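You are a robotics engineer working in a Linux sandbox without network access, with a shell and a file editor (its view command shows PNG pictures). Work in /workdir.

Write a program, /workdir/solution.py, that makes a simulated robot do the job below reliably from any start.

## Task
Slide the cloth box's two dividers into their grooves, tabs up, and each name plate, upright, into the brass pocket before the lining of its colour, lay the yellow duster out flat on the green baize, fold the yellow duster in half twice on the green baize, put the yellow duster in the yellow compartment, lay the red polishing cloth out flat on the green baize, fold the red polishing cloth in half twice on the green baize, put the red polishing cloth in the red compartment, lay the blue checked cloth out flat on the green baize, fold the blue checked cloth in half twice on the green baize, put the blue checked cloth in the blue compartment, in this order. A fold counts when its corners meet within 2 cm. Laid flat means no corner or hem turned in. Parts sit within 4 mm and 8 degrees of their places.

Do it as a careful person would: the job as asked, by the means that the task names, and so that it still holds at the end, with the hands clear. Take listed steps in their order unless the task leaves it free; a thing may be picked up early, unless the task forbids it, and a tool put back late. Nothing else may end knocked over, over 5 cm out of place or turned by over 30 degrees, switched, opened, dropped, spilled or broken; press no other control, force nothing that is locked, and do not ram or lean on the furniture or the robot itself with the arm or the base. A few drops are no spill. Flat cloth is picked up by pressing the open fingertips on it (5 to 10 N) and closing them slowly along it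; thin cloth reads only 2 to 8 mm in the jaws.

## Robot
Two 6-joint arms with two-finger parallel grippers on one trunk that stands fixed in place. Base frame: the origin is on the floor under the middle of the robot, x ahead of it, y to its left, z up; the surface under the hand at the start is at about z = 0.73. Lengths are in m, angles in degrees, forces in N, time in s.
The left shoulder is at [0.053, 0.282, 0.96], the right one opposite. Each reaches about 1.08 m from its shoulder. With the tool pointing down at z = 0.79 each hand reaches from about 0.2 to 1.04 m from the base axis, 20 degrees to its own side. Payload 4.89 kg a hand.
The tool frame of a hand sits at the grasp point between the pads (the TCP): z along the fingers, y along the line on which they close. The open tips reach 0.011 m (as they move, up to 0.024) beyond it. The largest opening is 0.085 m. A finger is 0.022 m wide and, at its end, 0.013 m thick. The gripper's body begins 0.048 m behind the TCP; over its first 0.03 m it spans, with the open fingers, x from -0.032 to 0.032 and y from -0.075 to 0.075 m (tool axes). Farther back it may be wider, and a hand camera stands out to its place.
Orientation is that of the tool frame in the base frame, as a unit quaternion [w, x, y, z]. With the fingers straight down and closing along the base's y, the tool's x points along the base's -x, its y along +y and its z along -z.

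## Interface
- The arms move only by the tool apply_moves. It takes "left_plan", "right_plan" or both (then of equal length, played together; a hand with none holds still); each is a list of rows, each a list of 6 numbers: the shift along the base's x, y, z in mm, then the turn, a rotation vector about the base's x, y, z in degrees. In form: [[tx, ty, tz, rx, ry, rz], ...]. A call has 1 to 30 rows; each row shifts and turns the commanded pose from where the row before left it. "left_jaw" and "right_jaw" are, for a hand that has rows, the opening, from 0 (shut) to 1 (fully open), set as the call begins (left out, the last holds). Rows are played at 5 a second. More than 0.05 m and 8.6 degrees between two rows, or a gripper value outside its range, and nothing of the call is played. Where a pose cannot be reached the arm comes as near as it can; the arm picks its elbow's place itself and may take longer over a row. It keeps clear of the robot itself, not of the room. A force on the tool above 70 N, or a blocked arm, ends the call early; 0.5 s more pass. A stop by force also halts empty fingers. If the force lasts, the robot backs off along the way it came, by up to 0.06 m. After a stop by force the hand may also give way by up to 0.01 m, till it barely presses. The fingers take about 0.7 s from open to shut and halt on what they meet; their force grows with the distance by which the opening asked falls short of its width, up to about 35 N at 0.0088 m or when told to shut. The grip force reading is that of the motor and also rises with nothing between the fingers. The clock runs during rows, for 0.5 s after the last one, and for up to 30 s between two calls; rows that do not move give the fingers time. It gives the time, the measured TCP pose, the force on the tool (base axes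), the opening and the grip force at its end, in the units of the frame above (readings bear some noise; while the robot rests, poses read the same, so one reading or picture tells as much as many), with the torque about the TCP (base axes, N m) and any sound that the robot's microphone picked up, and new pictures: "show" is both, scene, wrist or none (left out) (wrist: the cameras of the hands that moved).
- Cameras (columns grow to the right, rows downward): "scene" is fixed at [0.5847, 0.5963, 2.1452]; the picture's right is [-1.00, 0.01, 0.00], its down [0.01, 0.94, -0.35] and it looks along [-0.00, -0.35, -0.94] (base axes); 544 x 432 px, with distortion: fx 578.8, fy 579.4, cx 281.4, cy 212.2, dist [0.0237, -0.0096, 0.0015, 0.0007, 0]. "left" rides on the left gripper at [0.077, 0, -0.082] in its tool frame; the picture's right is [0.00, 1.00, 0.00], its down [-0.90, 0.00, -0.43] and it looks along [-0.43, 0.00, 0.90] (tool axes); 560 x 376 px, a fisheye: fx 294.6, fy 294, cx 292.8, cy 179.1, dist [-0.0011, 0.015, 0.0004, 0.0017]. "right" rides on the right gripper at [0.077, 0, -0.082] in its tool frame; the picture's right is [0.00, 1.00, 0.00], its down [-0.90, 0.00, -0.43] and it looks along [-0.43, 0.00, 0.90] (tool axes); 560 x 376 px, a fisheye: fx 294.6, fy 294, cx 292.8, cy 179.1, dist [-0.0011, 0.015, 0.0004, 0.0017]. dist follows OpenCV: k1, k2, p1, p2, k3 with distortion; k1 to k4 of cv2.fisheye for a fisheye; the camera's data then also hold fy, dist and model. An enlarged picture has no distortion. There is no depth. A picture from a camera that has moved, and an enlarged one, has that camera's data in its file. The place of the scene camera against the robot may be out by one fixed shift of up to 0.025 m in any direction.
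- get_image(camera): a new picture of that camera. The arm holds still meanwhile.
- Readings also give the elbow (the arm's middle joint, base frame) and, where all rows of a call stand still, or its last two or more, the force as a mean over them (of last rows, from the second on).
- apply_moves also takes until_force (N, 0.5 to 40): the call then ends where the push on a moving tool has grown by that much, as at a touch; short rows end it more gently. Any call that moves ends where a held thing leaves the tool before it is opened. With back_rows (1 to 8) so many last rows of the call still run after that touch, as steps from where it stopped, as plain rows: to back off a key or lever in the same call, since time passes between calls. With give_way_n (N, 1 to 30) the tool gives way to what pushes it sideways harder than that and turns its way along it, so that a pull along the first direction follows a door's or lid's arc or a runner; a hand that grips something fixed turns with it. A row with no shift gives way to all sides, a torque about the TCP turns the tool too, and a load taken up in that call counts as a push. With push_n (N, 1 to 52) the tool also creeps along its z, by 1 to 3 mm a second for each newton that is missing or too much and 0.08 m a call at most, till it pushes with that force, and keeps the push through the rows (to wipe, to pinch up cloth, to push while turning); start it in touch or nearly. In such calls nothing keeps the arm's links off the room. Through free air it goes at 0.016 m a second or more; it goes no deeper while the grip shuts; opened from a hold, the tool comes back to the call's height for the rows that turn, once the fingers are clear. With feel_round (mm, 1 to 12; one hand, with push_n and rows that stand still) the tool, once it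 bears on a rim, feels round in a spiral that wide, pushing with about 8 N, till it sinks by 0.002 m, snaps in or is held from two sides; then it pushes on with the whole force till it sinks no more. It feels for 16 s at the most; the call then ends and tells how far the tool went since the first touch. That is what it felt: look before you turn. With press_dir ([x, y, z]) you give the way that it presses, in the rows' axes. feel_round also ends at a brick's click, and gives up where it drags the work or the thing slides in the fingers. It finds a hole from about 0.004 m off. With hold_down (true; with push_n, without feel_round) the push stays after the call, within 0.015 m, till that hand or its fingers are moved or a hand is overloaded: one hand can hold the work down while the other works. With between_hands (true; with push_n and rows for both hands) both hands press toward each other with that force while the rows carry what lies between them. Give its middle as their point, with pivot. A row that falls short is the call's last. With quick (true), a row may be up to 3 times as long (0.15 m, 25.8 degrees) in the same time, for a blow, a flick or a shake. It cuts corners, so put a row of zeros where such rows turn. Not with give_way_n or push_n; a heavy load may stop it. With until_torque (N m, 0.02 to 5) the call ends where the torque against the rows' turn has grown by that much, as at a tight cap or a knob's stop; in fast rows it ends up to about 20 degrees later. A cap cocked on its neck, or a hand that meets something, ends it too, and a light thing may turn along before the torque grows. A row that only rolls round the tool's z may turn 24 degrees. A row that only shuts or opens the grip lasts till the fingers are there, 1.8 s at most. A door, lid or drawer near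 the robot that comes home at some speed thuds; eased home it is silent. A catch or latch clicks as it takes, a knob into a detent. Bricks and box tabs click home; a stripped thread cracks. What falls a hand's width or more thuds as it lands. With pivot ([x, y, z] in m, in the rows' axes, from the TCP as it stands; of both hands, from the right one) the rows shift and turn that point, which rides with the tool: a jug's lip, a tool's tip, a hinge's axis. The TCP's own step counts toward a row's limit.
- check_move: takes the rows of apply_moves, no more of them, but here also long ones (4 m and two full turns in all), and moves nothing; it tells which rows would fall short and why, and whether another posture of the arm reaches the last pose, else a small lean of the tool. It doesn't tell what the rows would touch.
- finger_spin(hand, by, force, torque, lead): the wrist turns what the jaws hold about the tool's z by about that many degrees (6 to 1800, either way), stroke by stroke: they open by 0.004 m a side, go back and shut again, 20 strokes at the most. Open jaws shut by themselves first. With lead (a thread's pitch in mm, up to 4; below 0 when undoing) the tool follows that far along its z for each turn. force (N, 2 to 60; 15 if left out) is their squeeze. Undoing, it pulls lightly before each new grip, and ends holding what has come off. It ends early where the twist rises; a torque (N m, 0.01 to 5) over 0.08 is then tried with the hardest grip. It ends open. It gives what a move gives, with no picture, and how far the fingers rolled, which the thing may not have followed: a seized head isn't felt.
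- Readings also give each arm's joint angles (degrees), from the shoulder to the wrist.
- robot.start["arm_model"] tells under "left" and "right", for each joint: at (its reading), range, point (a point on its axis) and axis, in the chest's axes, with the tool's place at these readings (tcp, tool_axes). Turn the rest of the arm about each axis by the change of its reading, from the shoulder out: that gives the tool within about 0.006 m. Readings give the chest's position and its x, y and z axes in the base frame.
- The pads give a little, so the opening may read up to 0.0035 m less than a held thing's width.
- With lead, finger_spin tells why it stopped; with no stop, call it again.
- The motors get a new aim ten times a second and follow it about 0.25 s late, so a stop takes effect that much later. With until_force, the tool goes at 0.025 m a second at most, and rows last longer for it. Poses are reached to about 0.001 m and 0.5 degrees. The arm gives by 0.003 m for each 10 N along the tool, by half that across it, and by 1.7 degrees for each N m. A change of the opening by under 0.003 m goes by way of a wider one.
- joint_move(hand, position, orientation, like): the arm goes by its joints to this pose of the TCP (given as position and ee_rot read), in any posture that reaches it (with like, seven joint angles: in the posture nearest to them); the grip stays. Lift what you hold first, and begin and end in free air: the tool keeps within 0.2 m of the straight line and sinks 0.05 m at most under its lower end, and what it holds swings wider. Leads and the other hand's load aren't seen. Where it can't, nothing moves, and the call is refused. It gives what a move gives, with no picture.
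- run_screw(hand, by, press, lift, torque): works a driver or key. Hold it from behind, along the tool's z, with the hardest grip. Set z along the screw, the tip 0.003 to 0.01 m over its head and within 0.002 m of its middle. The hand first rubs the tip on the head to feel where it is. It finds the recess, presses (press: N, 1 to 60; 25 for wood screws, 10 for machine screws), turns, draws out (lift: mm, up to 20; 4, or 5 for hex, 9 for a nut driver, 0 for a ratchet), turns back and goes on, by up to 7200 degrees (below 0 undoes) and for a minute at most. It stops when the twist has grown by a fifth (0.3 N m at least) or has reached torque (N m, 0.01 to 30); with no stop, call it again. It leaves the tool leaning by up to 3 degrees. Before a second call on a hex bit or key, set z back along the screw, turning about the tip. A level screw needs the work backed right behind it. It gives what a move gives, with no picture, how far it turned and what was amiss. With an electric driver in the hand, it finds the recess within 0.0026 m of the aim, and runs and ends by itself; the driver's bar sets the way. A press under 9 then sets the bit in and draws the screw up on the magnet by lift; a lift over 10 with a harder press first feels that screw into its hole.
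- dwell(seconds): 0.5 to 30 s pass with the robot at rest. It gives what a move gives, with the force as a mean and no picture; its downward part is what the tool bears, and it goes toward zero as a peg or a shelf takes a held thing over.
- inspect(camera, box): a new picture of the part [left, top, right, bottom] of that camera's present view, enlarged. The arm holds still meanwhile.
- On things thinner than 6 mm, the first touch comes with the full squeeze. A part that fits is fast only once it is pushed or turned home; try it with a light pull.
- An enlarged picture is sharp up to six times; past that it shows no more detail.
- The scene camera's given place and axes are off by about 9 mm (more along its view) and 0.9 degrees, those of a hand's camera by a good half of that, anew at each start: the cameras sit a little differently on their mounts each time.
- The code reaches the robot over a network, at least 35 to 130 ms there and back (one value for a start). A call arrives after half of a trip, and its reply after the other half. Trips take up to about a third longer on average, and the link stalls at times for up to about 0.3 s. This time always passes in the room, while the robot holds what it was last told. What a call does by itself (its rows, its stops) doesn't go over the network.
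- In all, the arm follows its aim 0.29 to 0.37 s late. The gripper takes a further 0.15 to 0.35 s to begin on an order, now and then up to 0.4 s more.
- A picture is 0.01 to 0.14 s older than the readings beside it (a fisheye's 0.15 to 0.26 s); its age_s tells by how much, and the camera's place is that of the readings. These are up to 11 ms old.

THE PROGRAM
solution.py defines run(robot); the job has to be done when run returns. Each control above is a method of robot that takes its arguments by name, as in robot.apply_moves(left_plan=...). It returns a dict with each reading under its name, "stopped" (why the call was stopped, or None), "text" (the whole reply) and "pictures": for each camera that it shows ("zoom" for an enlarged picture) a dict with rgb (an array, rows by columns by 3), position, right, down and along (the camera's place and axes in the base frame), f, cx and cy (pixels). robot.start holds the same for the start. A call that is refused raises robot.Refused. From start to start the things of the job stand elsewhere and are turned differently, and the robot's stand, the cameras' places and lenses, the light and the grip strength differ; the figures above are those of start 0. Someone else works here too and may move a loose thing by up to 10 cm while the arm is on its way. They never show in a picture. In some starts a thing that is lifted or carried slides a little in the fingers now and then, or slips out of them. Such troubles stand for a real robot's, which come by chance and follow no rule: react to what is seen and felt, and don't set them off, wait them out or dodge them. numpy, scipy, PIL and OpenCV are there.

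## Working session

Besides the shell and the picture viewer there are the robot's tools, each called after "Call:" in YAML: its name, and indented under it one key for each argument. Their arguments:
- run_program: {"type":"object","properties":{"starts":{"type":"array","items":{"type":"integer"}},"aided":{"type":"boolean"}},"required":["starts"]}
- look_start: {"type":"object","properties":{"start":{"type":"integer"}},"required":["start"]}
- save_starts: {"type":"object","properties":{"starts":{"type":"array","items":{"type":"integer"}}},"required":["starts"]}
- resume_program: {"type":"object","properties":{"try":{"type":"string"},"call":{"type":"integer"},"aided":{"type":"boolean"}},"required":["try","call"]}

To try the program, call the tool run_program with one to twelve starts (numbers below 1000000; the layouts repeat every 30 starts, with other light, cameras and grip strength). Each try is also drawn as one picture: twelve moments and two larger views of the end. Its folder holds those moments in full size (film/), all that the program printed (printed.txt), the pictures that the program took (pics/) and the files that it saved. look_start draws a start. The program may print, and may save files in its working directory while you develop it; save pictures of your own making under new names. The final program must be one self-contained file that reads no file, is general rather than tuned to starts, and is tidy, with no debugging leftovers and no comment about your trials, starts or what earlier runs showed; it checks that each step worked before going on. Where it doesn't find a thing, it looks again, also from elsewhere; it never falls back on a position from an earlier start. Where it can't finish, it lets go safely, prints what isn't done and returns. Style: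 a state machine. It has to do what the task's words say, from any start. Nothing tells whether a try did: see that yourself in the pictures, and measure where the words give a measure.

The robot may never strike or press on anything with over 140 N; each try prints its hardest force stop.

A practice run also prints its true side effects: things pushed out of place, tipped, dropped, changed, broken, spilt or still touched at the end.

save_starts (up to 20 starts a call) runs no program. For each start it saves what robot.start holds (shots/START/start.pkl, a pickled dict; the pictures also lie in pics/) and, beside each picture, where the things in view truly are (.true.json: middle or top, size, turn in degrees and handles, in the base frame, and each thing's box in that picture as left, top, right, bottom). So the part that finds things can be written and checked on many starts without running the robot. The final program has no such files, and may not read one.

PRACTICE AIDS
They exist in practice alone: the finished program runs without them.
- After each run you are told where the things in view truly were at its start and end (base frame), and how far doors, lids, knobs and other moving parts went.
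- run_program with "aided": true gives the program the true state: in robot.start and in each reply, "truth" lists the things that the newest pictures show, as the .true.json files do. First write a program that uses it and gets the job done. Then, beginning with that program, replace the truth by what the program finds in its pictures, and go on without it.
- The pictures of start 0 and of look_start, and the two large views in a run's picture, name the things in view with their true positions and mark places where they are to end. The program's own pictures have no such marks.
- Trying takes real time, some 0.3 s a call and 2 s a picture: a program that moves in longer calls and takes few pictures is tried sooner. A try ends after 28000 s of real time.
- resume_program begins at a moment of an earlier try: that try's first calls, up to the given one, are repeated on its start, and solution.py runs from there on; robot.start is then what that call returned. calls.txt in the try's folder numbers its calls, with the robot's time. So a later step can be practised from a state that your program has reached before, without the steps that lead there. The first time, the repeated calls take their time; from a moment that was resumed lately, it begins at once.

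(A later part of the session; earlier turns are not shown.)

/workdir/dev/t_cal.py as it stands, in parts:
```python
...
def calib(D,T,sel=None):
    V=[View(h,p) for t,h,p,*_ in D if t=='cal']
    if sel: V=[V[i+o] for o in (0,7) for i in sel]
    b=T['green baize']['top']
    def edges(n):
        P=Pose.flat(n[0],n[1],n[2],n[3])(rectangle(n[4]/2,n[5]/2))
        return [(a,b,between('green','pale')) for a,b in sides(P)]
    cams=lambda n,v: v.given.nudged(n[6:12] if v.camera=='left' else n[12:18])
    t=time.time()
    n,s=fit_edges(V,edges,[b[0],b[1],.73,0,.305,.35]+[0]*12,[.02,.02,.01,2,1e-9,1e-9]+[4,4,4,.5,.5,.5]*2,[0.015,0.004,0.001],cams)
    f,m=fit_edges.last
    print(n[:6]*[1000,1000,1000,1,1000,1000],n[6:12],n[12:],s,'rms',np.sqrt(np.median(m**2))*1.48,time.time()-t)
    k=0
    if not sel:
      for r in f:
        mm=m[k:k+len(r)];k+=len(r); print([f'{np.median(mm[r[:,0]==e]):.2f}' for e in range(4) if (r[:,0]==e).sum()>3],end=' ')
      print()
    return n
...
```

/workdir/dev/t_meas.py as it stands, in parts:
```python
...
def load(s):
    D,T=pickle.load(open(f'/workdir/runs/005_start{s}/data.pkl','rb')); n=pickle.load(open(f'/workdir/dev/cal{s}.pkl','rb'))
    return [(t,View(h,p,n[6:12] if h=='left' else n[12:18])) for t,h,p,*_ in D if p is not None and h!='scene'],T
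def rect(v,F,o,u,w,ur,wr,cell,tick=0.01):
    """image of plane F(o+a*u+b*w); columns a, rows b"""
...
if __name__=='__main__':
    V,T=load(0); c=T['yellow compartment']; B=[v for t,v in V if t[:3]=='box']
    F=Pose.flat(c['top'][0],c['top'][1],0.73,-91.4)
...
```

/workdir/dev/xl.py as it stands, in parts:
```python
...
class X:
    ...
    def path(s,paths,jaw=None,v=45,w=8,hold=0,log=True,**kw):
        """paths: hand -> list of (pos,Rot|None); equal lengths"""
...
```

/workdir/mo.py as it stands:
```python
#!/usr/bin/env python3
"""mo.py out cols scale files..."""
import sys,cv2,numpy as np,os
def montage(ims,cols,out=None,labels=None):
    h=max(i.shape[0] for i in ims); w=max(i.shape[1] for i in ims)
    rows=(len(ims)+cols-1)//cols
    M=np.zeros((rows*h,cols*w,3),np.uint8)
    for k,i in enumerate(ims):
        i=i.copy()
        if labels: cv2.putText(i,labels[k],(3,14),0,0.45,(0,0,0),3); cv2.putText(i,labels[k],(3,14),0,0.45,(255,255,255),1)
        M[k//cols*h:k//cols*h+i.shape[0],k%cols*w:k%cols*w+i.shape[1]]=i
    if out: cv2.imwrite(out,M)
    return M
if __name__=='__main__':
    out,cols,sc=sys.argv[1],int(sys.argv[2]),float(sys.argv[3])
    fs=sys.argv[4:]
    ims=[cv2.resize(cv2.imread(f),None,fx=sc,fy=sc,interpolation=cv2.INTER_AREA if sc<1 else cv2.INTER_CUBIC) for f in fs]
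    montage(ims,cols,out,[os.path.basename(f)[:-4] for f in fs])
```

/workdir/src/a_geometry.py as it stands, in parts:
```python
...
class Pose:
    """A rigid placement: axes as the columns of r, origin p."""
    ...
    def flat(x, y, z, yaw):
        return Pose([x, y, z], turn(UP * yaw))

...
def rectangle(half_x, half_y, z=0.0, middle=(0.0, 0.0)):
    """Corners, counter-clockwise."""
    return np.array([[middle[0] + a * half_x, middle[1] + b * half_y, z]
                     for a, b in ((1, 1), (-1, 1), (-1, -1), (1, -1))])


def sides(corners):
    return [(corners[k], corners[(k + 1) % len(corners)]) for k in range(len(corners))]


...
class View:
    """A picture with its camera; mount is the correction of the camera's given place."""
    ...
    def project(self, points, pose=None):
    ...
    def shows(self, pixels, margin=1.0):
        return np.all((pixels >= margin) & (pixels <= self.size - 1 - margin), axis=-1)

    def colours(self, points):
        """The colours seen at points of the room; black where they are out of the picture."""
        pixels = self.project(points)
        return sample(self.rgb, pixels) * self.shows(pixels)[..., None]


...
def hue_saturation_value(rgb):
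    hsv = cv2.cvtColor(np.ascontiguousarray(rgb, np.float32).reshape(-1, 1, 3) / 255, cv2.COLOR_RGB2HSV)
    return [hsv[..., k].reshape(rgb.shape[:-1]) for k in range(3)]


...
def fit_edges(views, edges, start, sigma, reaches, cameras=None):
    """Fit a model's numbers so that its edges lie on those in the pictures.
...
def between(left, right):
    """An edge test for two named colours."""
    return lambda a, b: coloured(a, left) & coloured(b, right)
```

View /workdir/v/a.png

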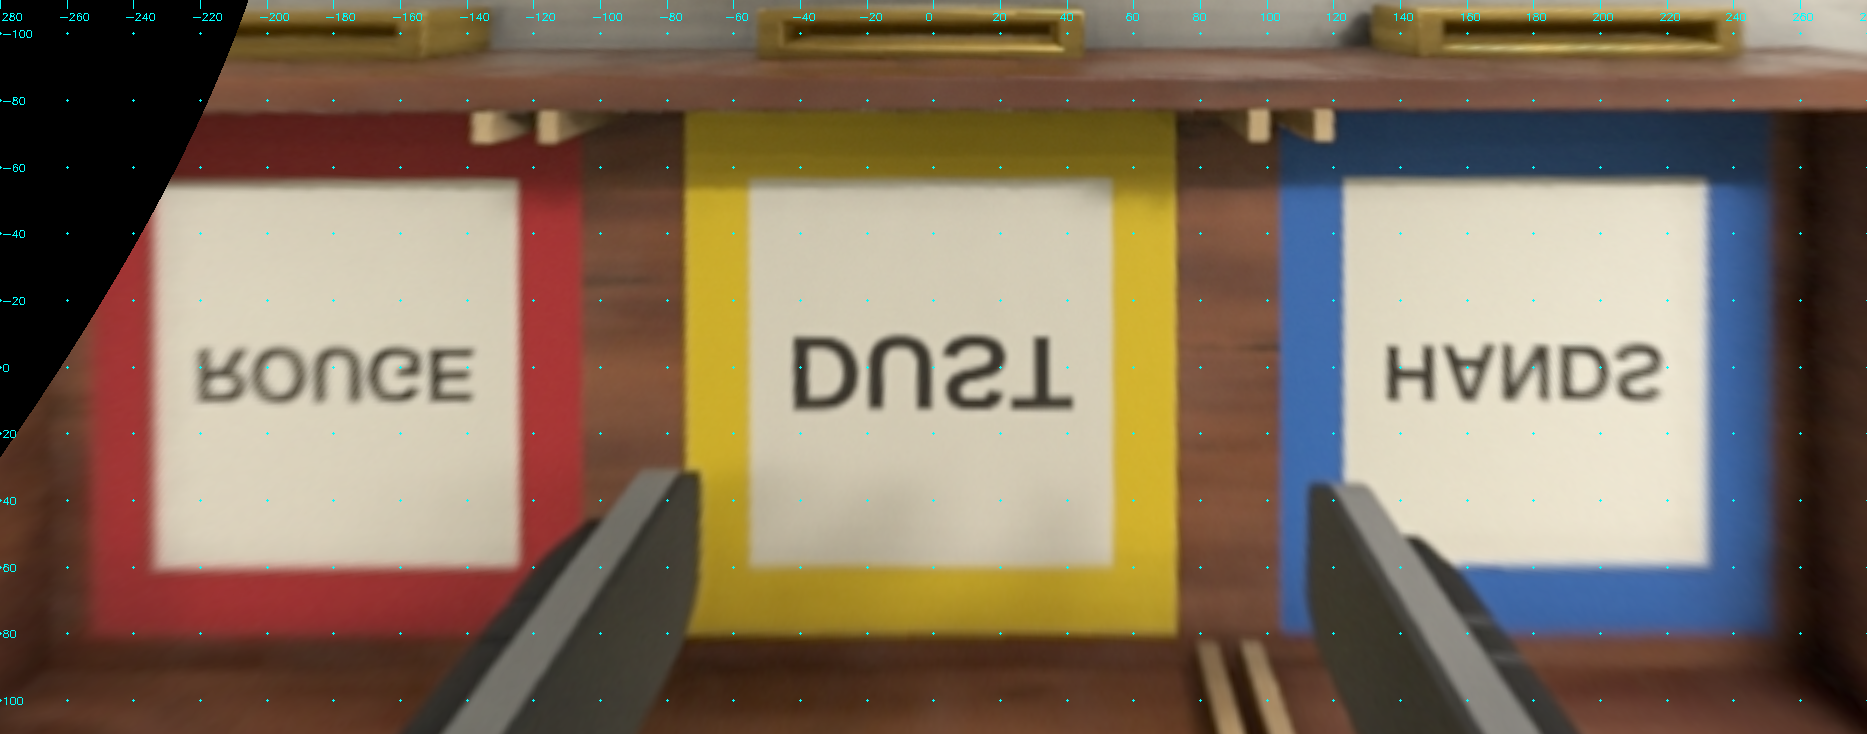

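View /workdir/v/b.png

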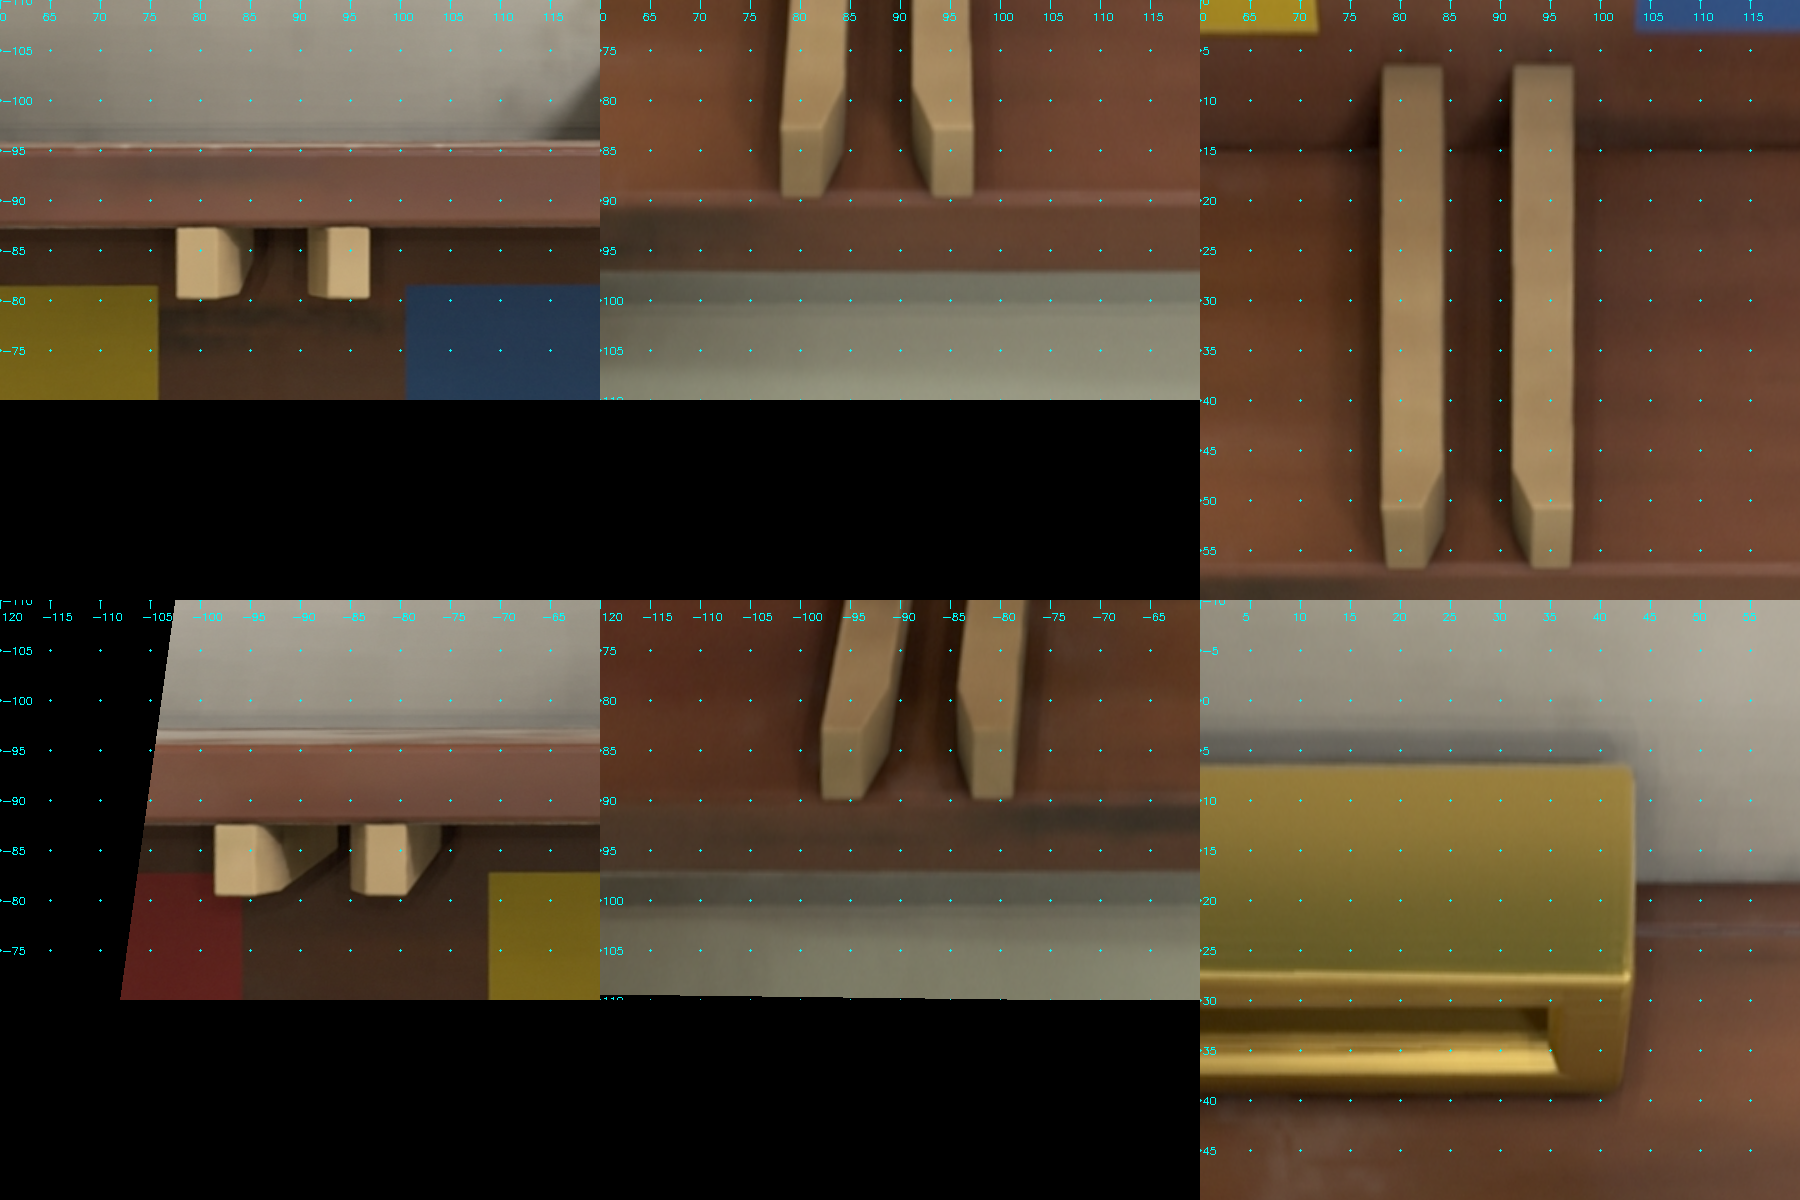

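```bash
cd /workdir; sed -i 's/\[.02,.02,.01,2,1e-9,1e-9\]/[.02,.02,1e-9,2,1e-9,1e-9]/; s/b\[1\],.73,0/b[1],.7302,0/' dev/t_cal.py; python3 dev/t_cal.py | grep rms
cat > dev/t_m2.py <<'E'
from t_meas import *
np.set_printoptions(precision=2,suppress=True,linewidth=200)
X,Y,Z=np.eye(3)
FF={}
for s in (0,7):
    V,T=load(s); c=T['yellow compartment']; B=[v for t,v in V if t[:3]=='box']
    def edges(n):
        F=Pose.flat(n[0],n[1],n[2],n[3]); E=[]
        for k,col in zip((-1,0,1),('red','yellow','blue')):
            E+=[(a,b,between('pale',col)) for a,b in sides(F(rectangle(n[4],n[5],0,(k*n[6],0))))]
        return E
    for W in (B,B[:1],B[3:4],B[6:7],B[10:11],B[11:12]):
        n,sup=fit_edges(W,edges,[c['top'][0],c['top'][1],.736,c['yaw'],.054,.0575,.176],[.01,.01,.005,2]+([.003,.003,.003] if len(W)>1 else [1e-9]*3),[.006,.002,.001])
        print(n*[1000,1000,1000,1,1000,1000,1000],sup.sum(),c['top'])
        if len(W)>1: FF[s]=Pose.flat(n[0],n[1],.73,n[3])
V,T=load(0); B=[v for t,v in V if t[:3]=='box']; F=FF[0]
ims=[rect(B[7],F,[0,0,.022],X,Y,(-.01,.05),(-.12,-.09),.0001,.005),rect(B[4],F,[0,0,.022],X,Y,(-.06,.0),(-.12,-.09),.0001,.005),rect(B[9],F,[0,0,.022],X,Y,(-.01,.05),(-.12,-.09),.0001,.005),
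rect(B[9],F,[0,-.1085,0],X,Z,(-.01,.05),(-.005,.03),.0001,.005),rect(B[1],F,[0,0,.05],X,Y,(.06,.12),(-.105,-.075),.0001,.005),rect(B[2],F,[0,0,.05],X,Y,(.06,.12),(.075,.105),.0001,.005)]
montage(ims,3,'/workdir/v/b.png')
S=[v for t,v in V if t[:3] in('slo','pla')]
montage([np.ascontiguousarray(v.rgb[...,::-1]).astype(np.uint8) for v in S[1::2]],3,'/workdir/v/a.png')
pickle.dump({s:(f.p,f.r) for s,f in FF.items()},open('/workdir/dev/FF.pkl','wb'))
E
cd dev; python3 t_m2.py
```

```text
[617.48  40.   730.2   -0.11 305.   350.  ] [-2.27 -2.32  4.3  -0.59 -0.27  0.08] [ 0.15 -4.44  2.44 -0.33  0.09  0.23] [636. 649. 693. 806.] rms 0.2235240070305942 1.6888601779937744
[617.5   40.04 730.2   -0.07 305.   350.  ] [-1.78 -1.19  4.54 -0.41 -0.31 -0.02] [ 0.06 -4.09  2.6  -0.27  0.11  0.19] [241. 232. 278. 343.] rms 0.12042393807785408 0.8023591041564941
[617.32  40.23 730.2    0.19 305.   350.  ] [-1.88 -4.1   4.2  -0.87 -0.22 -0.18] [-0.58 -4.59  2.6  -0.38  0.29 -0.05] [288. 280. 319. 393.] rms 0.2418980443943587 1.0902085304260254
[617.44  40.01 730.2   -0.04 305.   350.  ] [-2.2  -2.78  4.31 -0.64 -0.26  0.  ] [-0.26 -4.41  2.51 -0.33  0.17  0.17] [410. 502. 470. 626.] rms 0.21108210167013597 1.2840261459350586
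[667.12  40.38 730.2   -0.1  305.   350.  ] [-3.86  3.06  1.27 -0.3  -0.02  0.25] [-2.95 -1.66 -0.47  0.47  0.72  0.43] [576. 644. 684.   0.] rms 0.1999698519301206 2.0629355907440186
[666.95  40.35 730.2   -0.07 305.   350.  ] [-3.4   3.97  1.22 -0.15 -0.08  0.16] [-3.36 -1.12 -0.4   0.56  0.79  0.38] [229. 230. 285.   0.] rms 0.145203902226561 0.7580780982971191
[667.19  40.55 730.2    0.24 305.   350.  ] [-3.98  1.99  1.22 -0.47  0.09 -0.05] [-3.77 -3.27  0.12  0.12  0.91  0.13] [240. 289. 311.   0.] rms 0.21491242971443783 0.7482373714447021
[667.1   40.4  730.2    0.03 305.   350.  ] [-4.03  2.46  1.24 -0.38  0.04  0.12] [-3.4  -2.25 -0.14  0.37  0.8   0.32] [365. 484. 474.   0.] rms 0.2084543135270652 1.2291336059570312
[892.08 -60.66 736.12 -91.5   53.47  57.38 175.84] 1653.0 [0.892, -0.061, 0.736]
[892.58 -60.73 735.64 -91.47  54.    57.5  176.  ] 255.0 [0.892, -0.061, 0.736]
[892.77 -60.22 734.59 -91.29  54.    57.5  176.  ] 232.0 [0.892, -0.061, 0.736]
[892.72 -60.52 735.81 -91.42  54.    57.5  176.  ] 280.0 [0.892, -0.061, 0.736]
[892.75 -61.14 734.7  -91.27  54.    57.5  176.  ] 174.0 [0.892, -0.061, 0.736]
[892.9  -60.93 735.92 -91.81  54.    57.5  176.  ] 190.0 [0.892, -0.061, 0.736]
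[898.39 -59.14 736.46  91.4   53.29  57.13 175.34] 1703.0 [0.899, -0.059, 0.736]
[899.42 -58.73 735.24  91.32  54.    57.5  176.  ] 210.0 [0.899, -0.059, 0.736]
[898.85 -59.66 735.18  91.29  54.    57.5  176.  ] 267.0 [0.899, -0.059, 0.736]
[899.19 -58.23 735.47  91.4   54.    57.5  176.  ] 247.0 [0.899, -0.059, 0.736]
[899.19 -59.43 734.78  91.58  54.    57.5  176.  ] 193.0 [0.899, -0.059, 0.736]
[899.93 -59.13 736.09  91.12  54.    57.5  176.  ] 176.0 [0.899, -0.059, 0.736]
```

View /workdir/v/b.png

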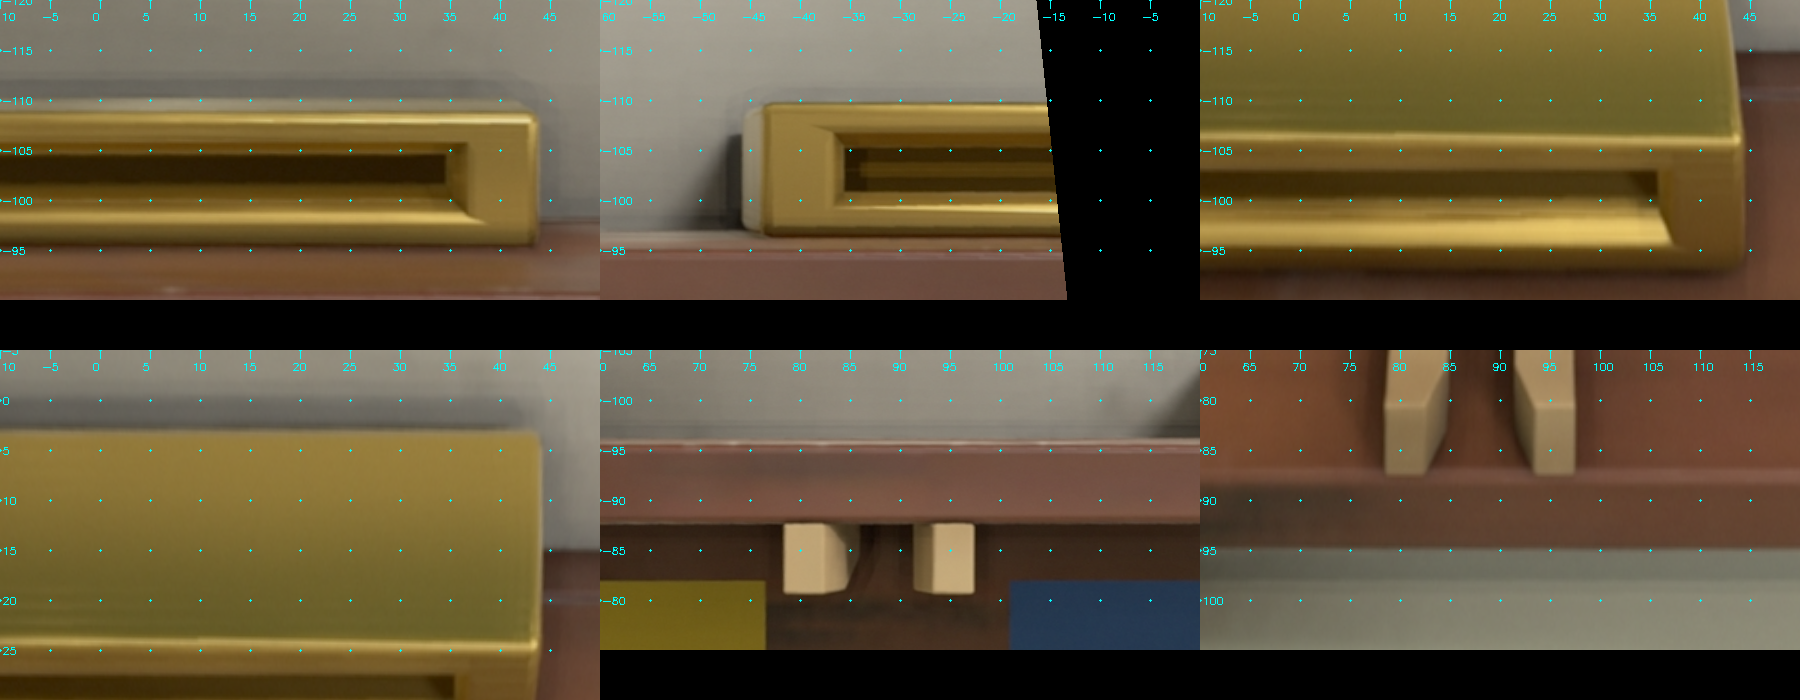

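View /workdir/v/a.png

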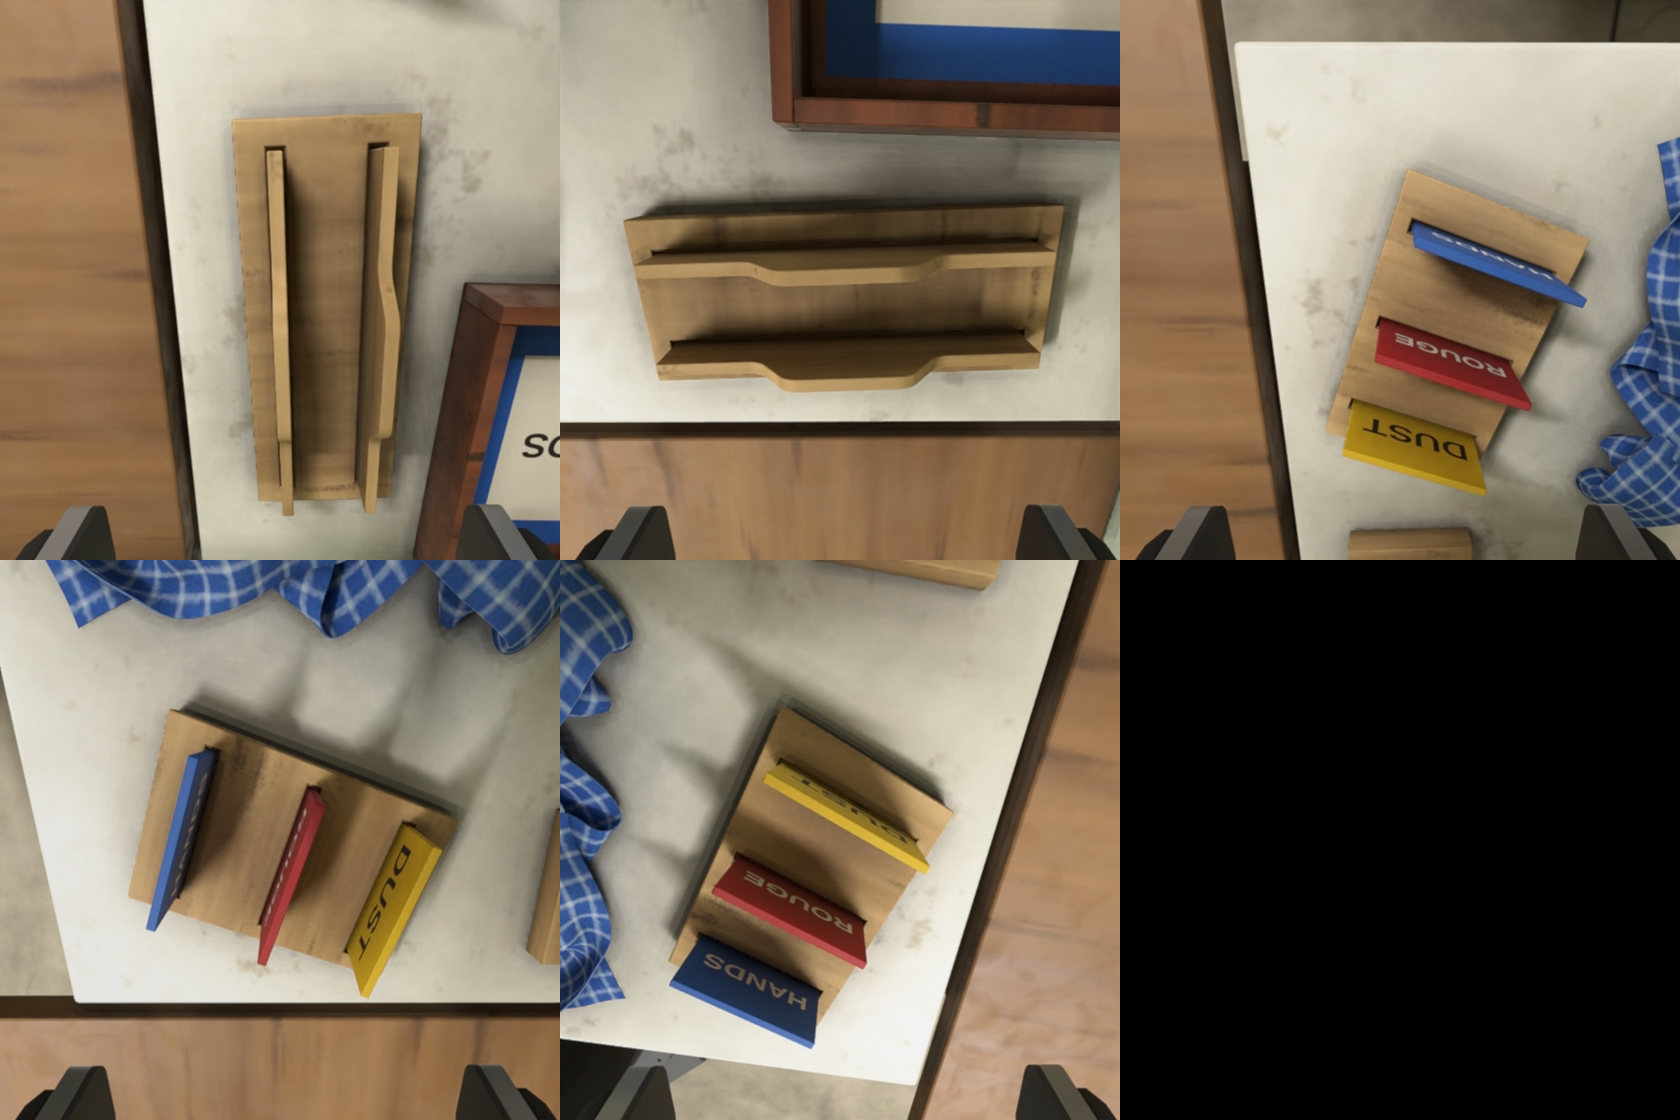

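```bash
cd /workdir/dev; cat > t_m3.py <<'E'
from t_meas import *
X,Y,Z=np.eye(3)
V,T=load(7); c=T['green baize']['top']; F=Pose.flat(c[0],c[1],.73,0)
C=[v for t,v in V if t=='cal']; B=[v for t,v in V if t[:3]=='box']; W=[v for t,v in V if t=='wall']
a=rect(C[0],F,[0,0,0],Y,X,(-.65,.65),(-.25,.5),.0012,.05)
b=rect(C[7],F,[0,0,0],Y,X,(-.65,.65),(-.25,.5),.0012,.05)
ims=[rect(B[11],F,[0,0,0],Y,X,(-.1,.4),(.25,.5),.0007,.02)]
ims+=[cv2.resize(np.ascontiguousarray(v.rgb[...,::-1]).astype(np.uint8),None,fx=1,fy=1) for v in (B[11],W[2])]
M=montage([a,montage(ims,2)],1)
cv2.imwrite('/workdir/v/a.png',M)
E
python3 t_m3.py
```

```text
(no output)
```

View /workdir/v/a.png

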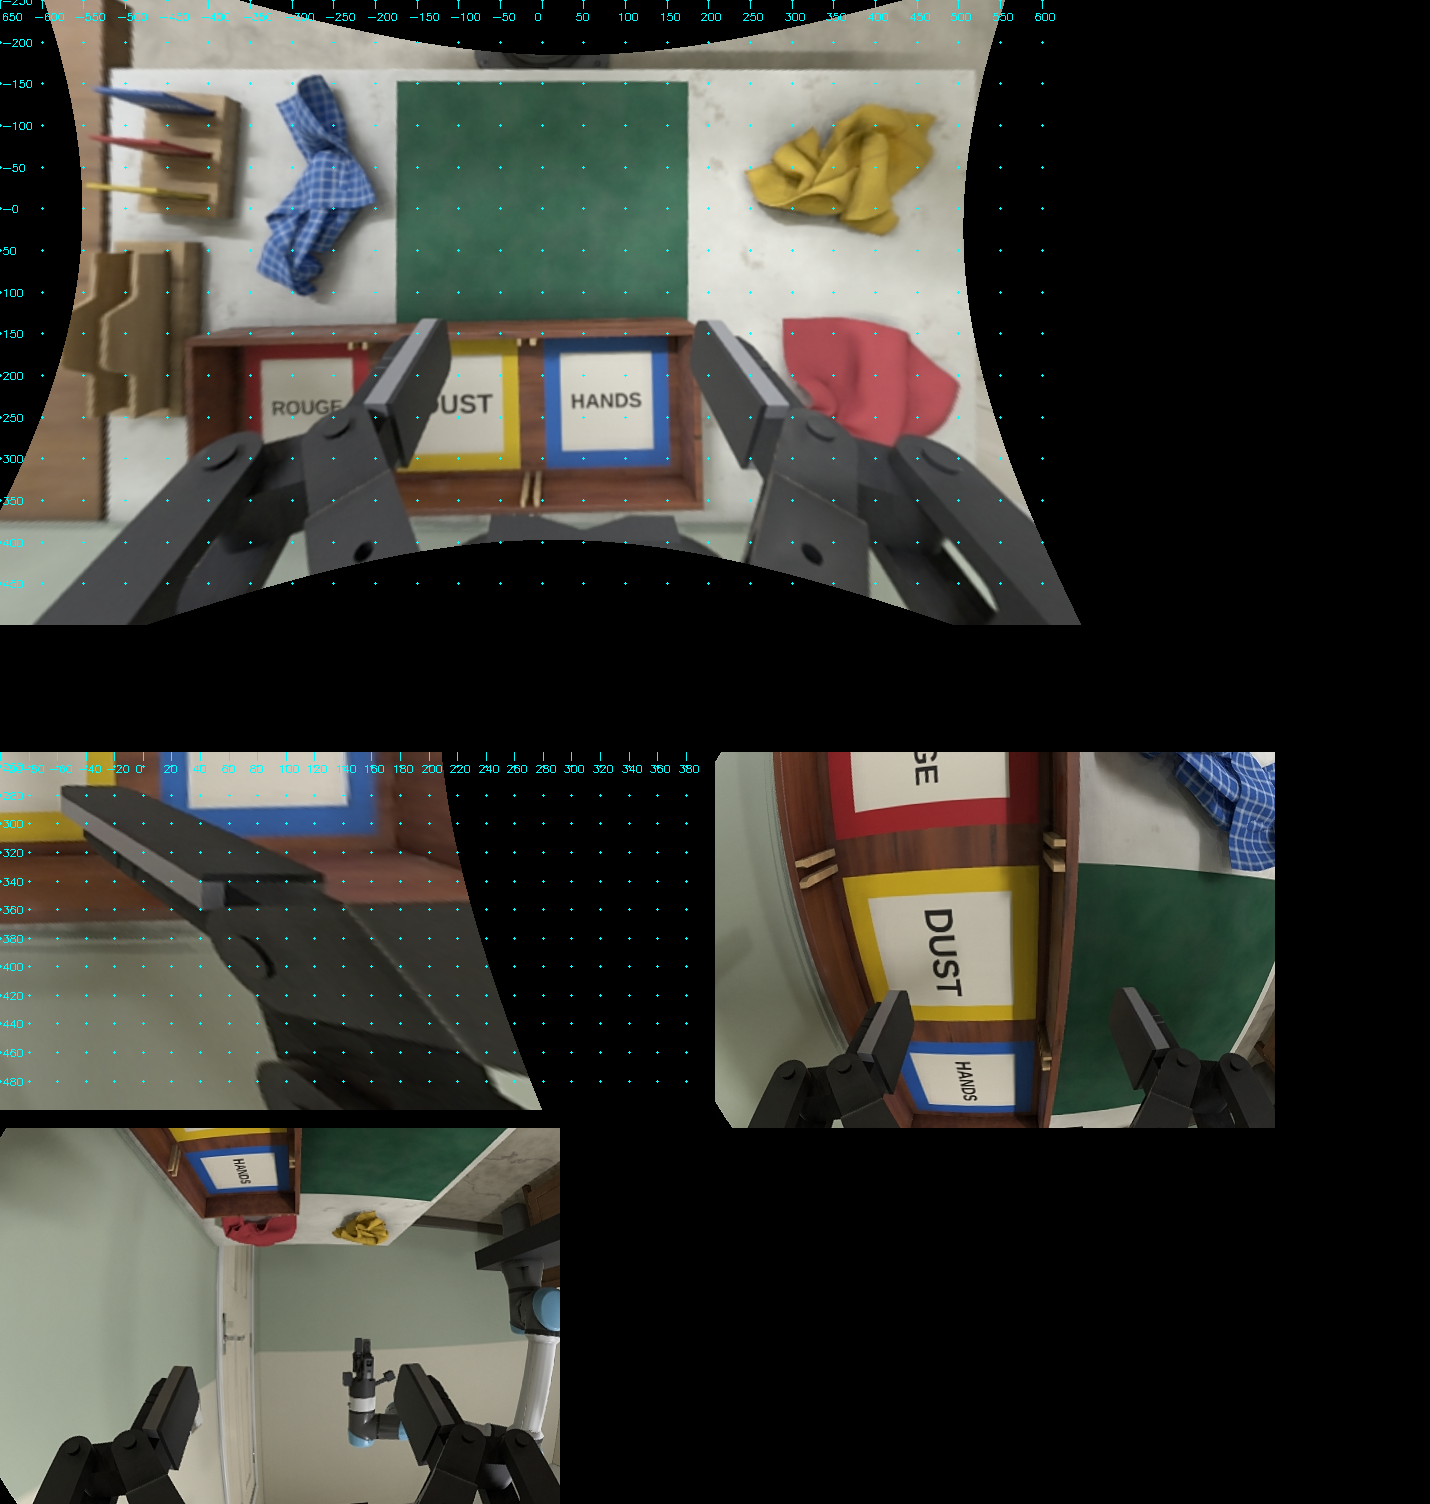

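```bash
cd /workdir/dev; cat > t_col.py <<'E'
import sys,pickle,json,glob; sys.path.insert(0,'/workdir/src')
from a_geometry import *
np.set_printoptions(precision=2,suppress=True,linewidth=200)
S={}
for i in range(40):
    P=pickle.load(open(f'../shots/{i}/start.pkl','rb'))['pictures']; T={}
    for f in glob.glob(f'../shots/{i}/pics/*.true.json'):
        for t in json.load(open(f))['things']: T[t['name']]=t
    b=np.array(T['green baize']['top']); g=np.stack(np.meshgrid(np.linspace(-1,1,15),np.linspace(-1,1,15),[0]),-1).reshape(-1,3)
    c=T['yellow compartment']; F=Pose.flat(*c['top'],c['yaw'])
    R={'green':b+g*0.11,'table':b+[-0.05,0.2,0]+g*[0.08,0.012,0],'y':np.array(T['yellow duster']['centre'])+g*0.025,'r':np.array(T['red polishing cloth']['centre'])+g*0.025,'b':np.array(T['blue checked cloth']['centre'])+g*0.015,
      'ly':F([0.064,0,0]+g*[.002,.03,0]),'lr':F([-0.112,0,0]+g*[.002,.03,0]),'lb':F([0.112,0,0]+g*[.002,.03,0]),'wood':F([0.088,0,0]+g*[.004,.04,0]),'label':F([0,0.035,0]+g*[.04,.008,0])}
    if 'plate block' in T: p=T['plate block']; R['block']=Pose.flat(*p['centre'],p['yaw'])([0,-.024,.01]+g*[.02,.003,0])
    for cam in P:
        v=View(cam,P[cam])
        for k,p in R.items():
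            px=v.project(p)
            if not v.shows(px,10).all(): continue
            if cam!='scene' and px[:,1].max()>215: continue
            h,s,val=hue_saturation_value(v.colours(p))
            if cam=='scene': continue
            h=np.where((h>330),h-360,h)
            S.setdefault(k,[]).append([np.percentile(h,5),np.median(h),np.percentile(h,95),np.percentile(s,5),np.median(s),np.percentile(s,95),np.percentile(val,5),np.median(val)])
for k,a in S.items():
    a=np.array(a); print(k,len(a),'\n  min',a.min(0),'\n  med',np.median(a,0),'\n  max',a.max(0))
E
python3 t_col.py
```

```text
b 39 
  min [211.02 214.31 216.04   0.07   0.42   0.55   0.15   0.29] 
  med [216.86 219.16 220.51   0.32   0.48   0.65   0.28   0.55] 
  max [219.59 221.47 223.46   0.42   0.57   0.8    0.62   0.73]
block 26 
  min [ 6.15 27.57 29.3   0.11  0.4   0.46  0.24  0.24] 
  med [29.61 31.03 32.58  0.45  0.5   0.54  0.3   0.33] 
  max [ 33.29  34.75 256.42   0.57   0.6    0.63   0.4    0.61]
table 13 
  min [40.22 42.   43.62  0.04  0.05  0.07  0.51  0.64] 
  med [47.84 55.54 59.22  0.09  0.1   0.12  0.62  0.71] 
  max [58.85 66.19 75.    0.16  0.18  0.26  0.74  0.82]
y 23 
  min [36.06 38.86 40.57  0.66  0.7   0.79  0.19  0.33] 
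  med [40.24 43.09 44.96  0.7   0.75  0.88  0.33  0.56] 
  max [43.24 46.53 48.29  0.75  0.86  0.99  0.51  0.77]
r 9 
  min [-4.14 -2.73 -1.33  0.6   0.62  0.66  0.22  0.35] 
  med [-2.44 -1.25  0.49  0.63  0.65  0.72  0.3   0.46] 
  max [0.4  1.8  2.92 0.66 0.69 0.82 0.52 0.58]
ly 14 
  min [-17.62   4.82  13.29   0.2    0.25   0.34   0.33   0.35] 
  med [43.9  44.95 45.65  0.74  0.77  0.82  0.62  0.66] 
  max [48.5  48.9  49.18  0.84  0.85  0.86  0.96  0.96]
lr 10 
  min [-1.32 -0.71 -0.    0.26  0.41  0.55  0.3   0.37] 
  med [0.55 1.27 2.71 0.72 0.73 0.74 0.46 0.49] 
  max [15.66 17.76 20.55  0.75  0.77  0.78  0.66  0.68]
lb 12 
  min [-2.8  10.29 15.65  0.07  0.08  0.1   0.29  0.3 ] 
  med [213.94 216.17 217.05   0.25   0.46   0.63   0.53   0.54] 
  max [217.04 217.74 218.95   0.72   0.73   0.74   0.84   0.88]
wood 11 
  min [-18.63  18.93  20.29   0.01   0.13   0.4    0.27   0.32] 
  med [17.66 19.99 21.62  0.54  0.58  0.64  0.36  0.39] 
  max [216.46 229.34 312.36   0.69   0.73   0.8    0.62   0.69]
label 11 
  min [38.42 39.57 41.25  0.08  0.11  0.12  0.59  0.62] 
  med [40.62 42.49 45.1   0.17  0.18  0.2   0.68  0.69] 
  max [49.93 55.17 71.    0.25  0.26  0.79  0.93  0.95]
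green 21 
  min [114.06 122.78 129.17   0.33   0.38   0.42   0.22   0.26] 
  med [134.74 138.75 141.68   0.38   0.44   0.48   0.26   0.3 ] 
  max [144.94 147.95 150.68   0.41   0.47   0.51   0.35   0.38]
```

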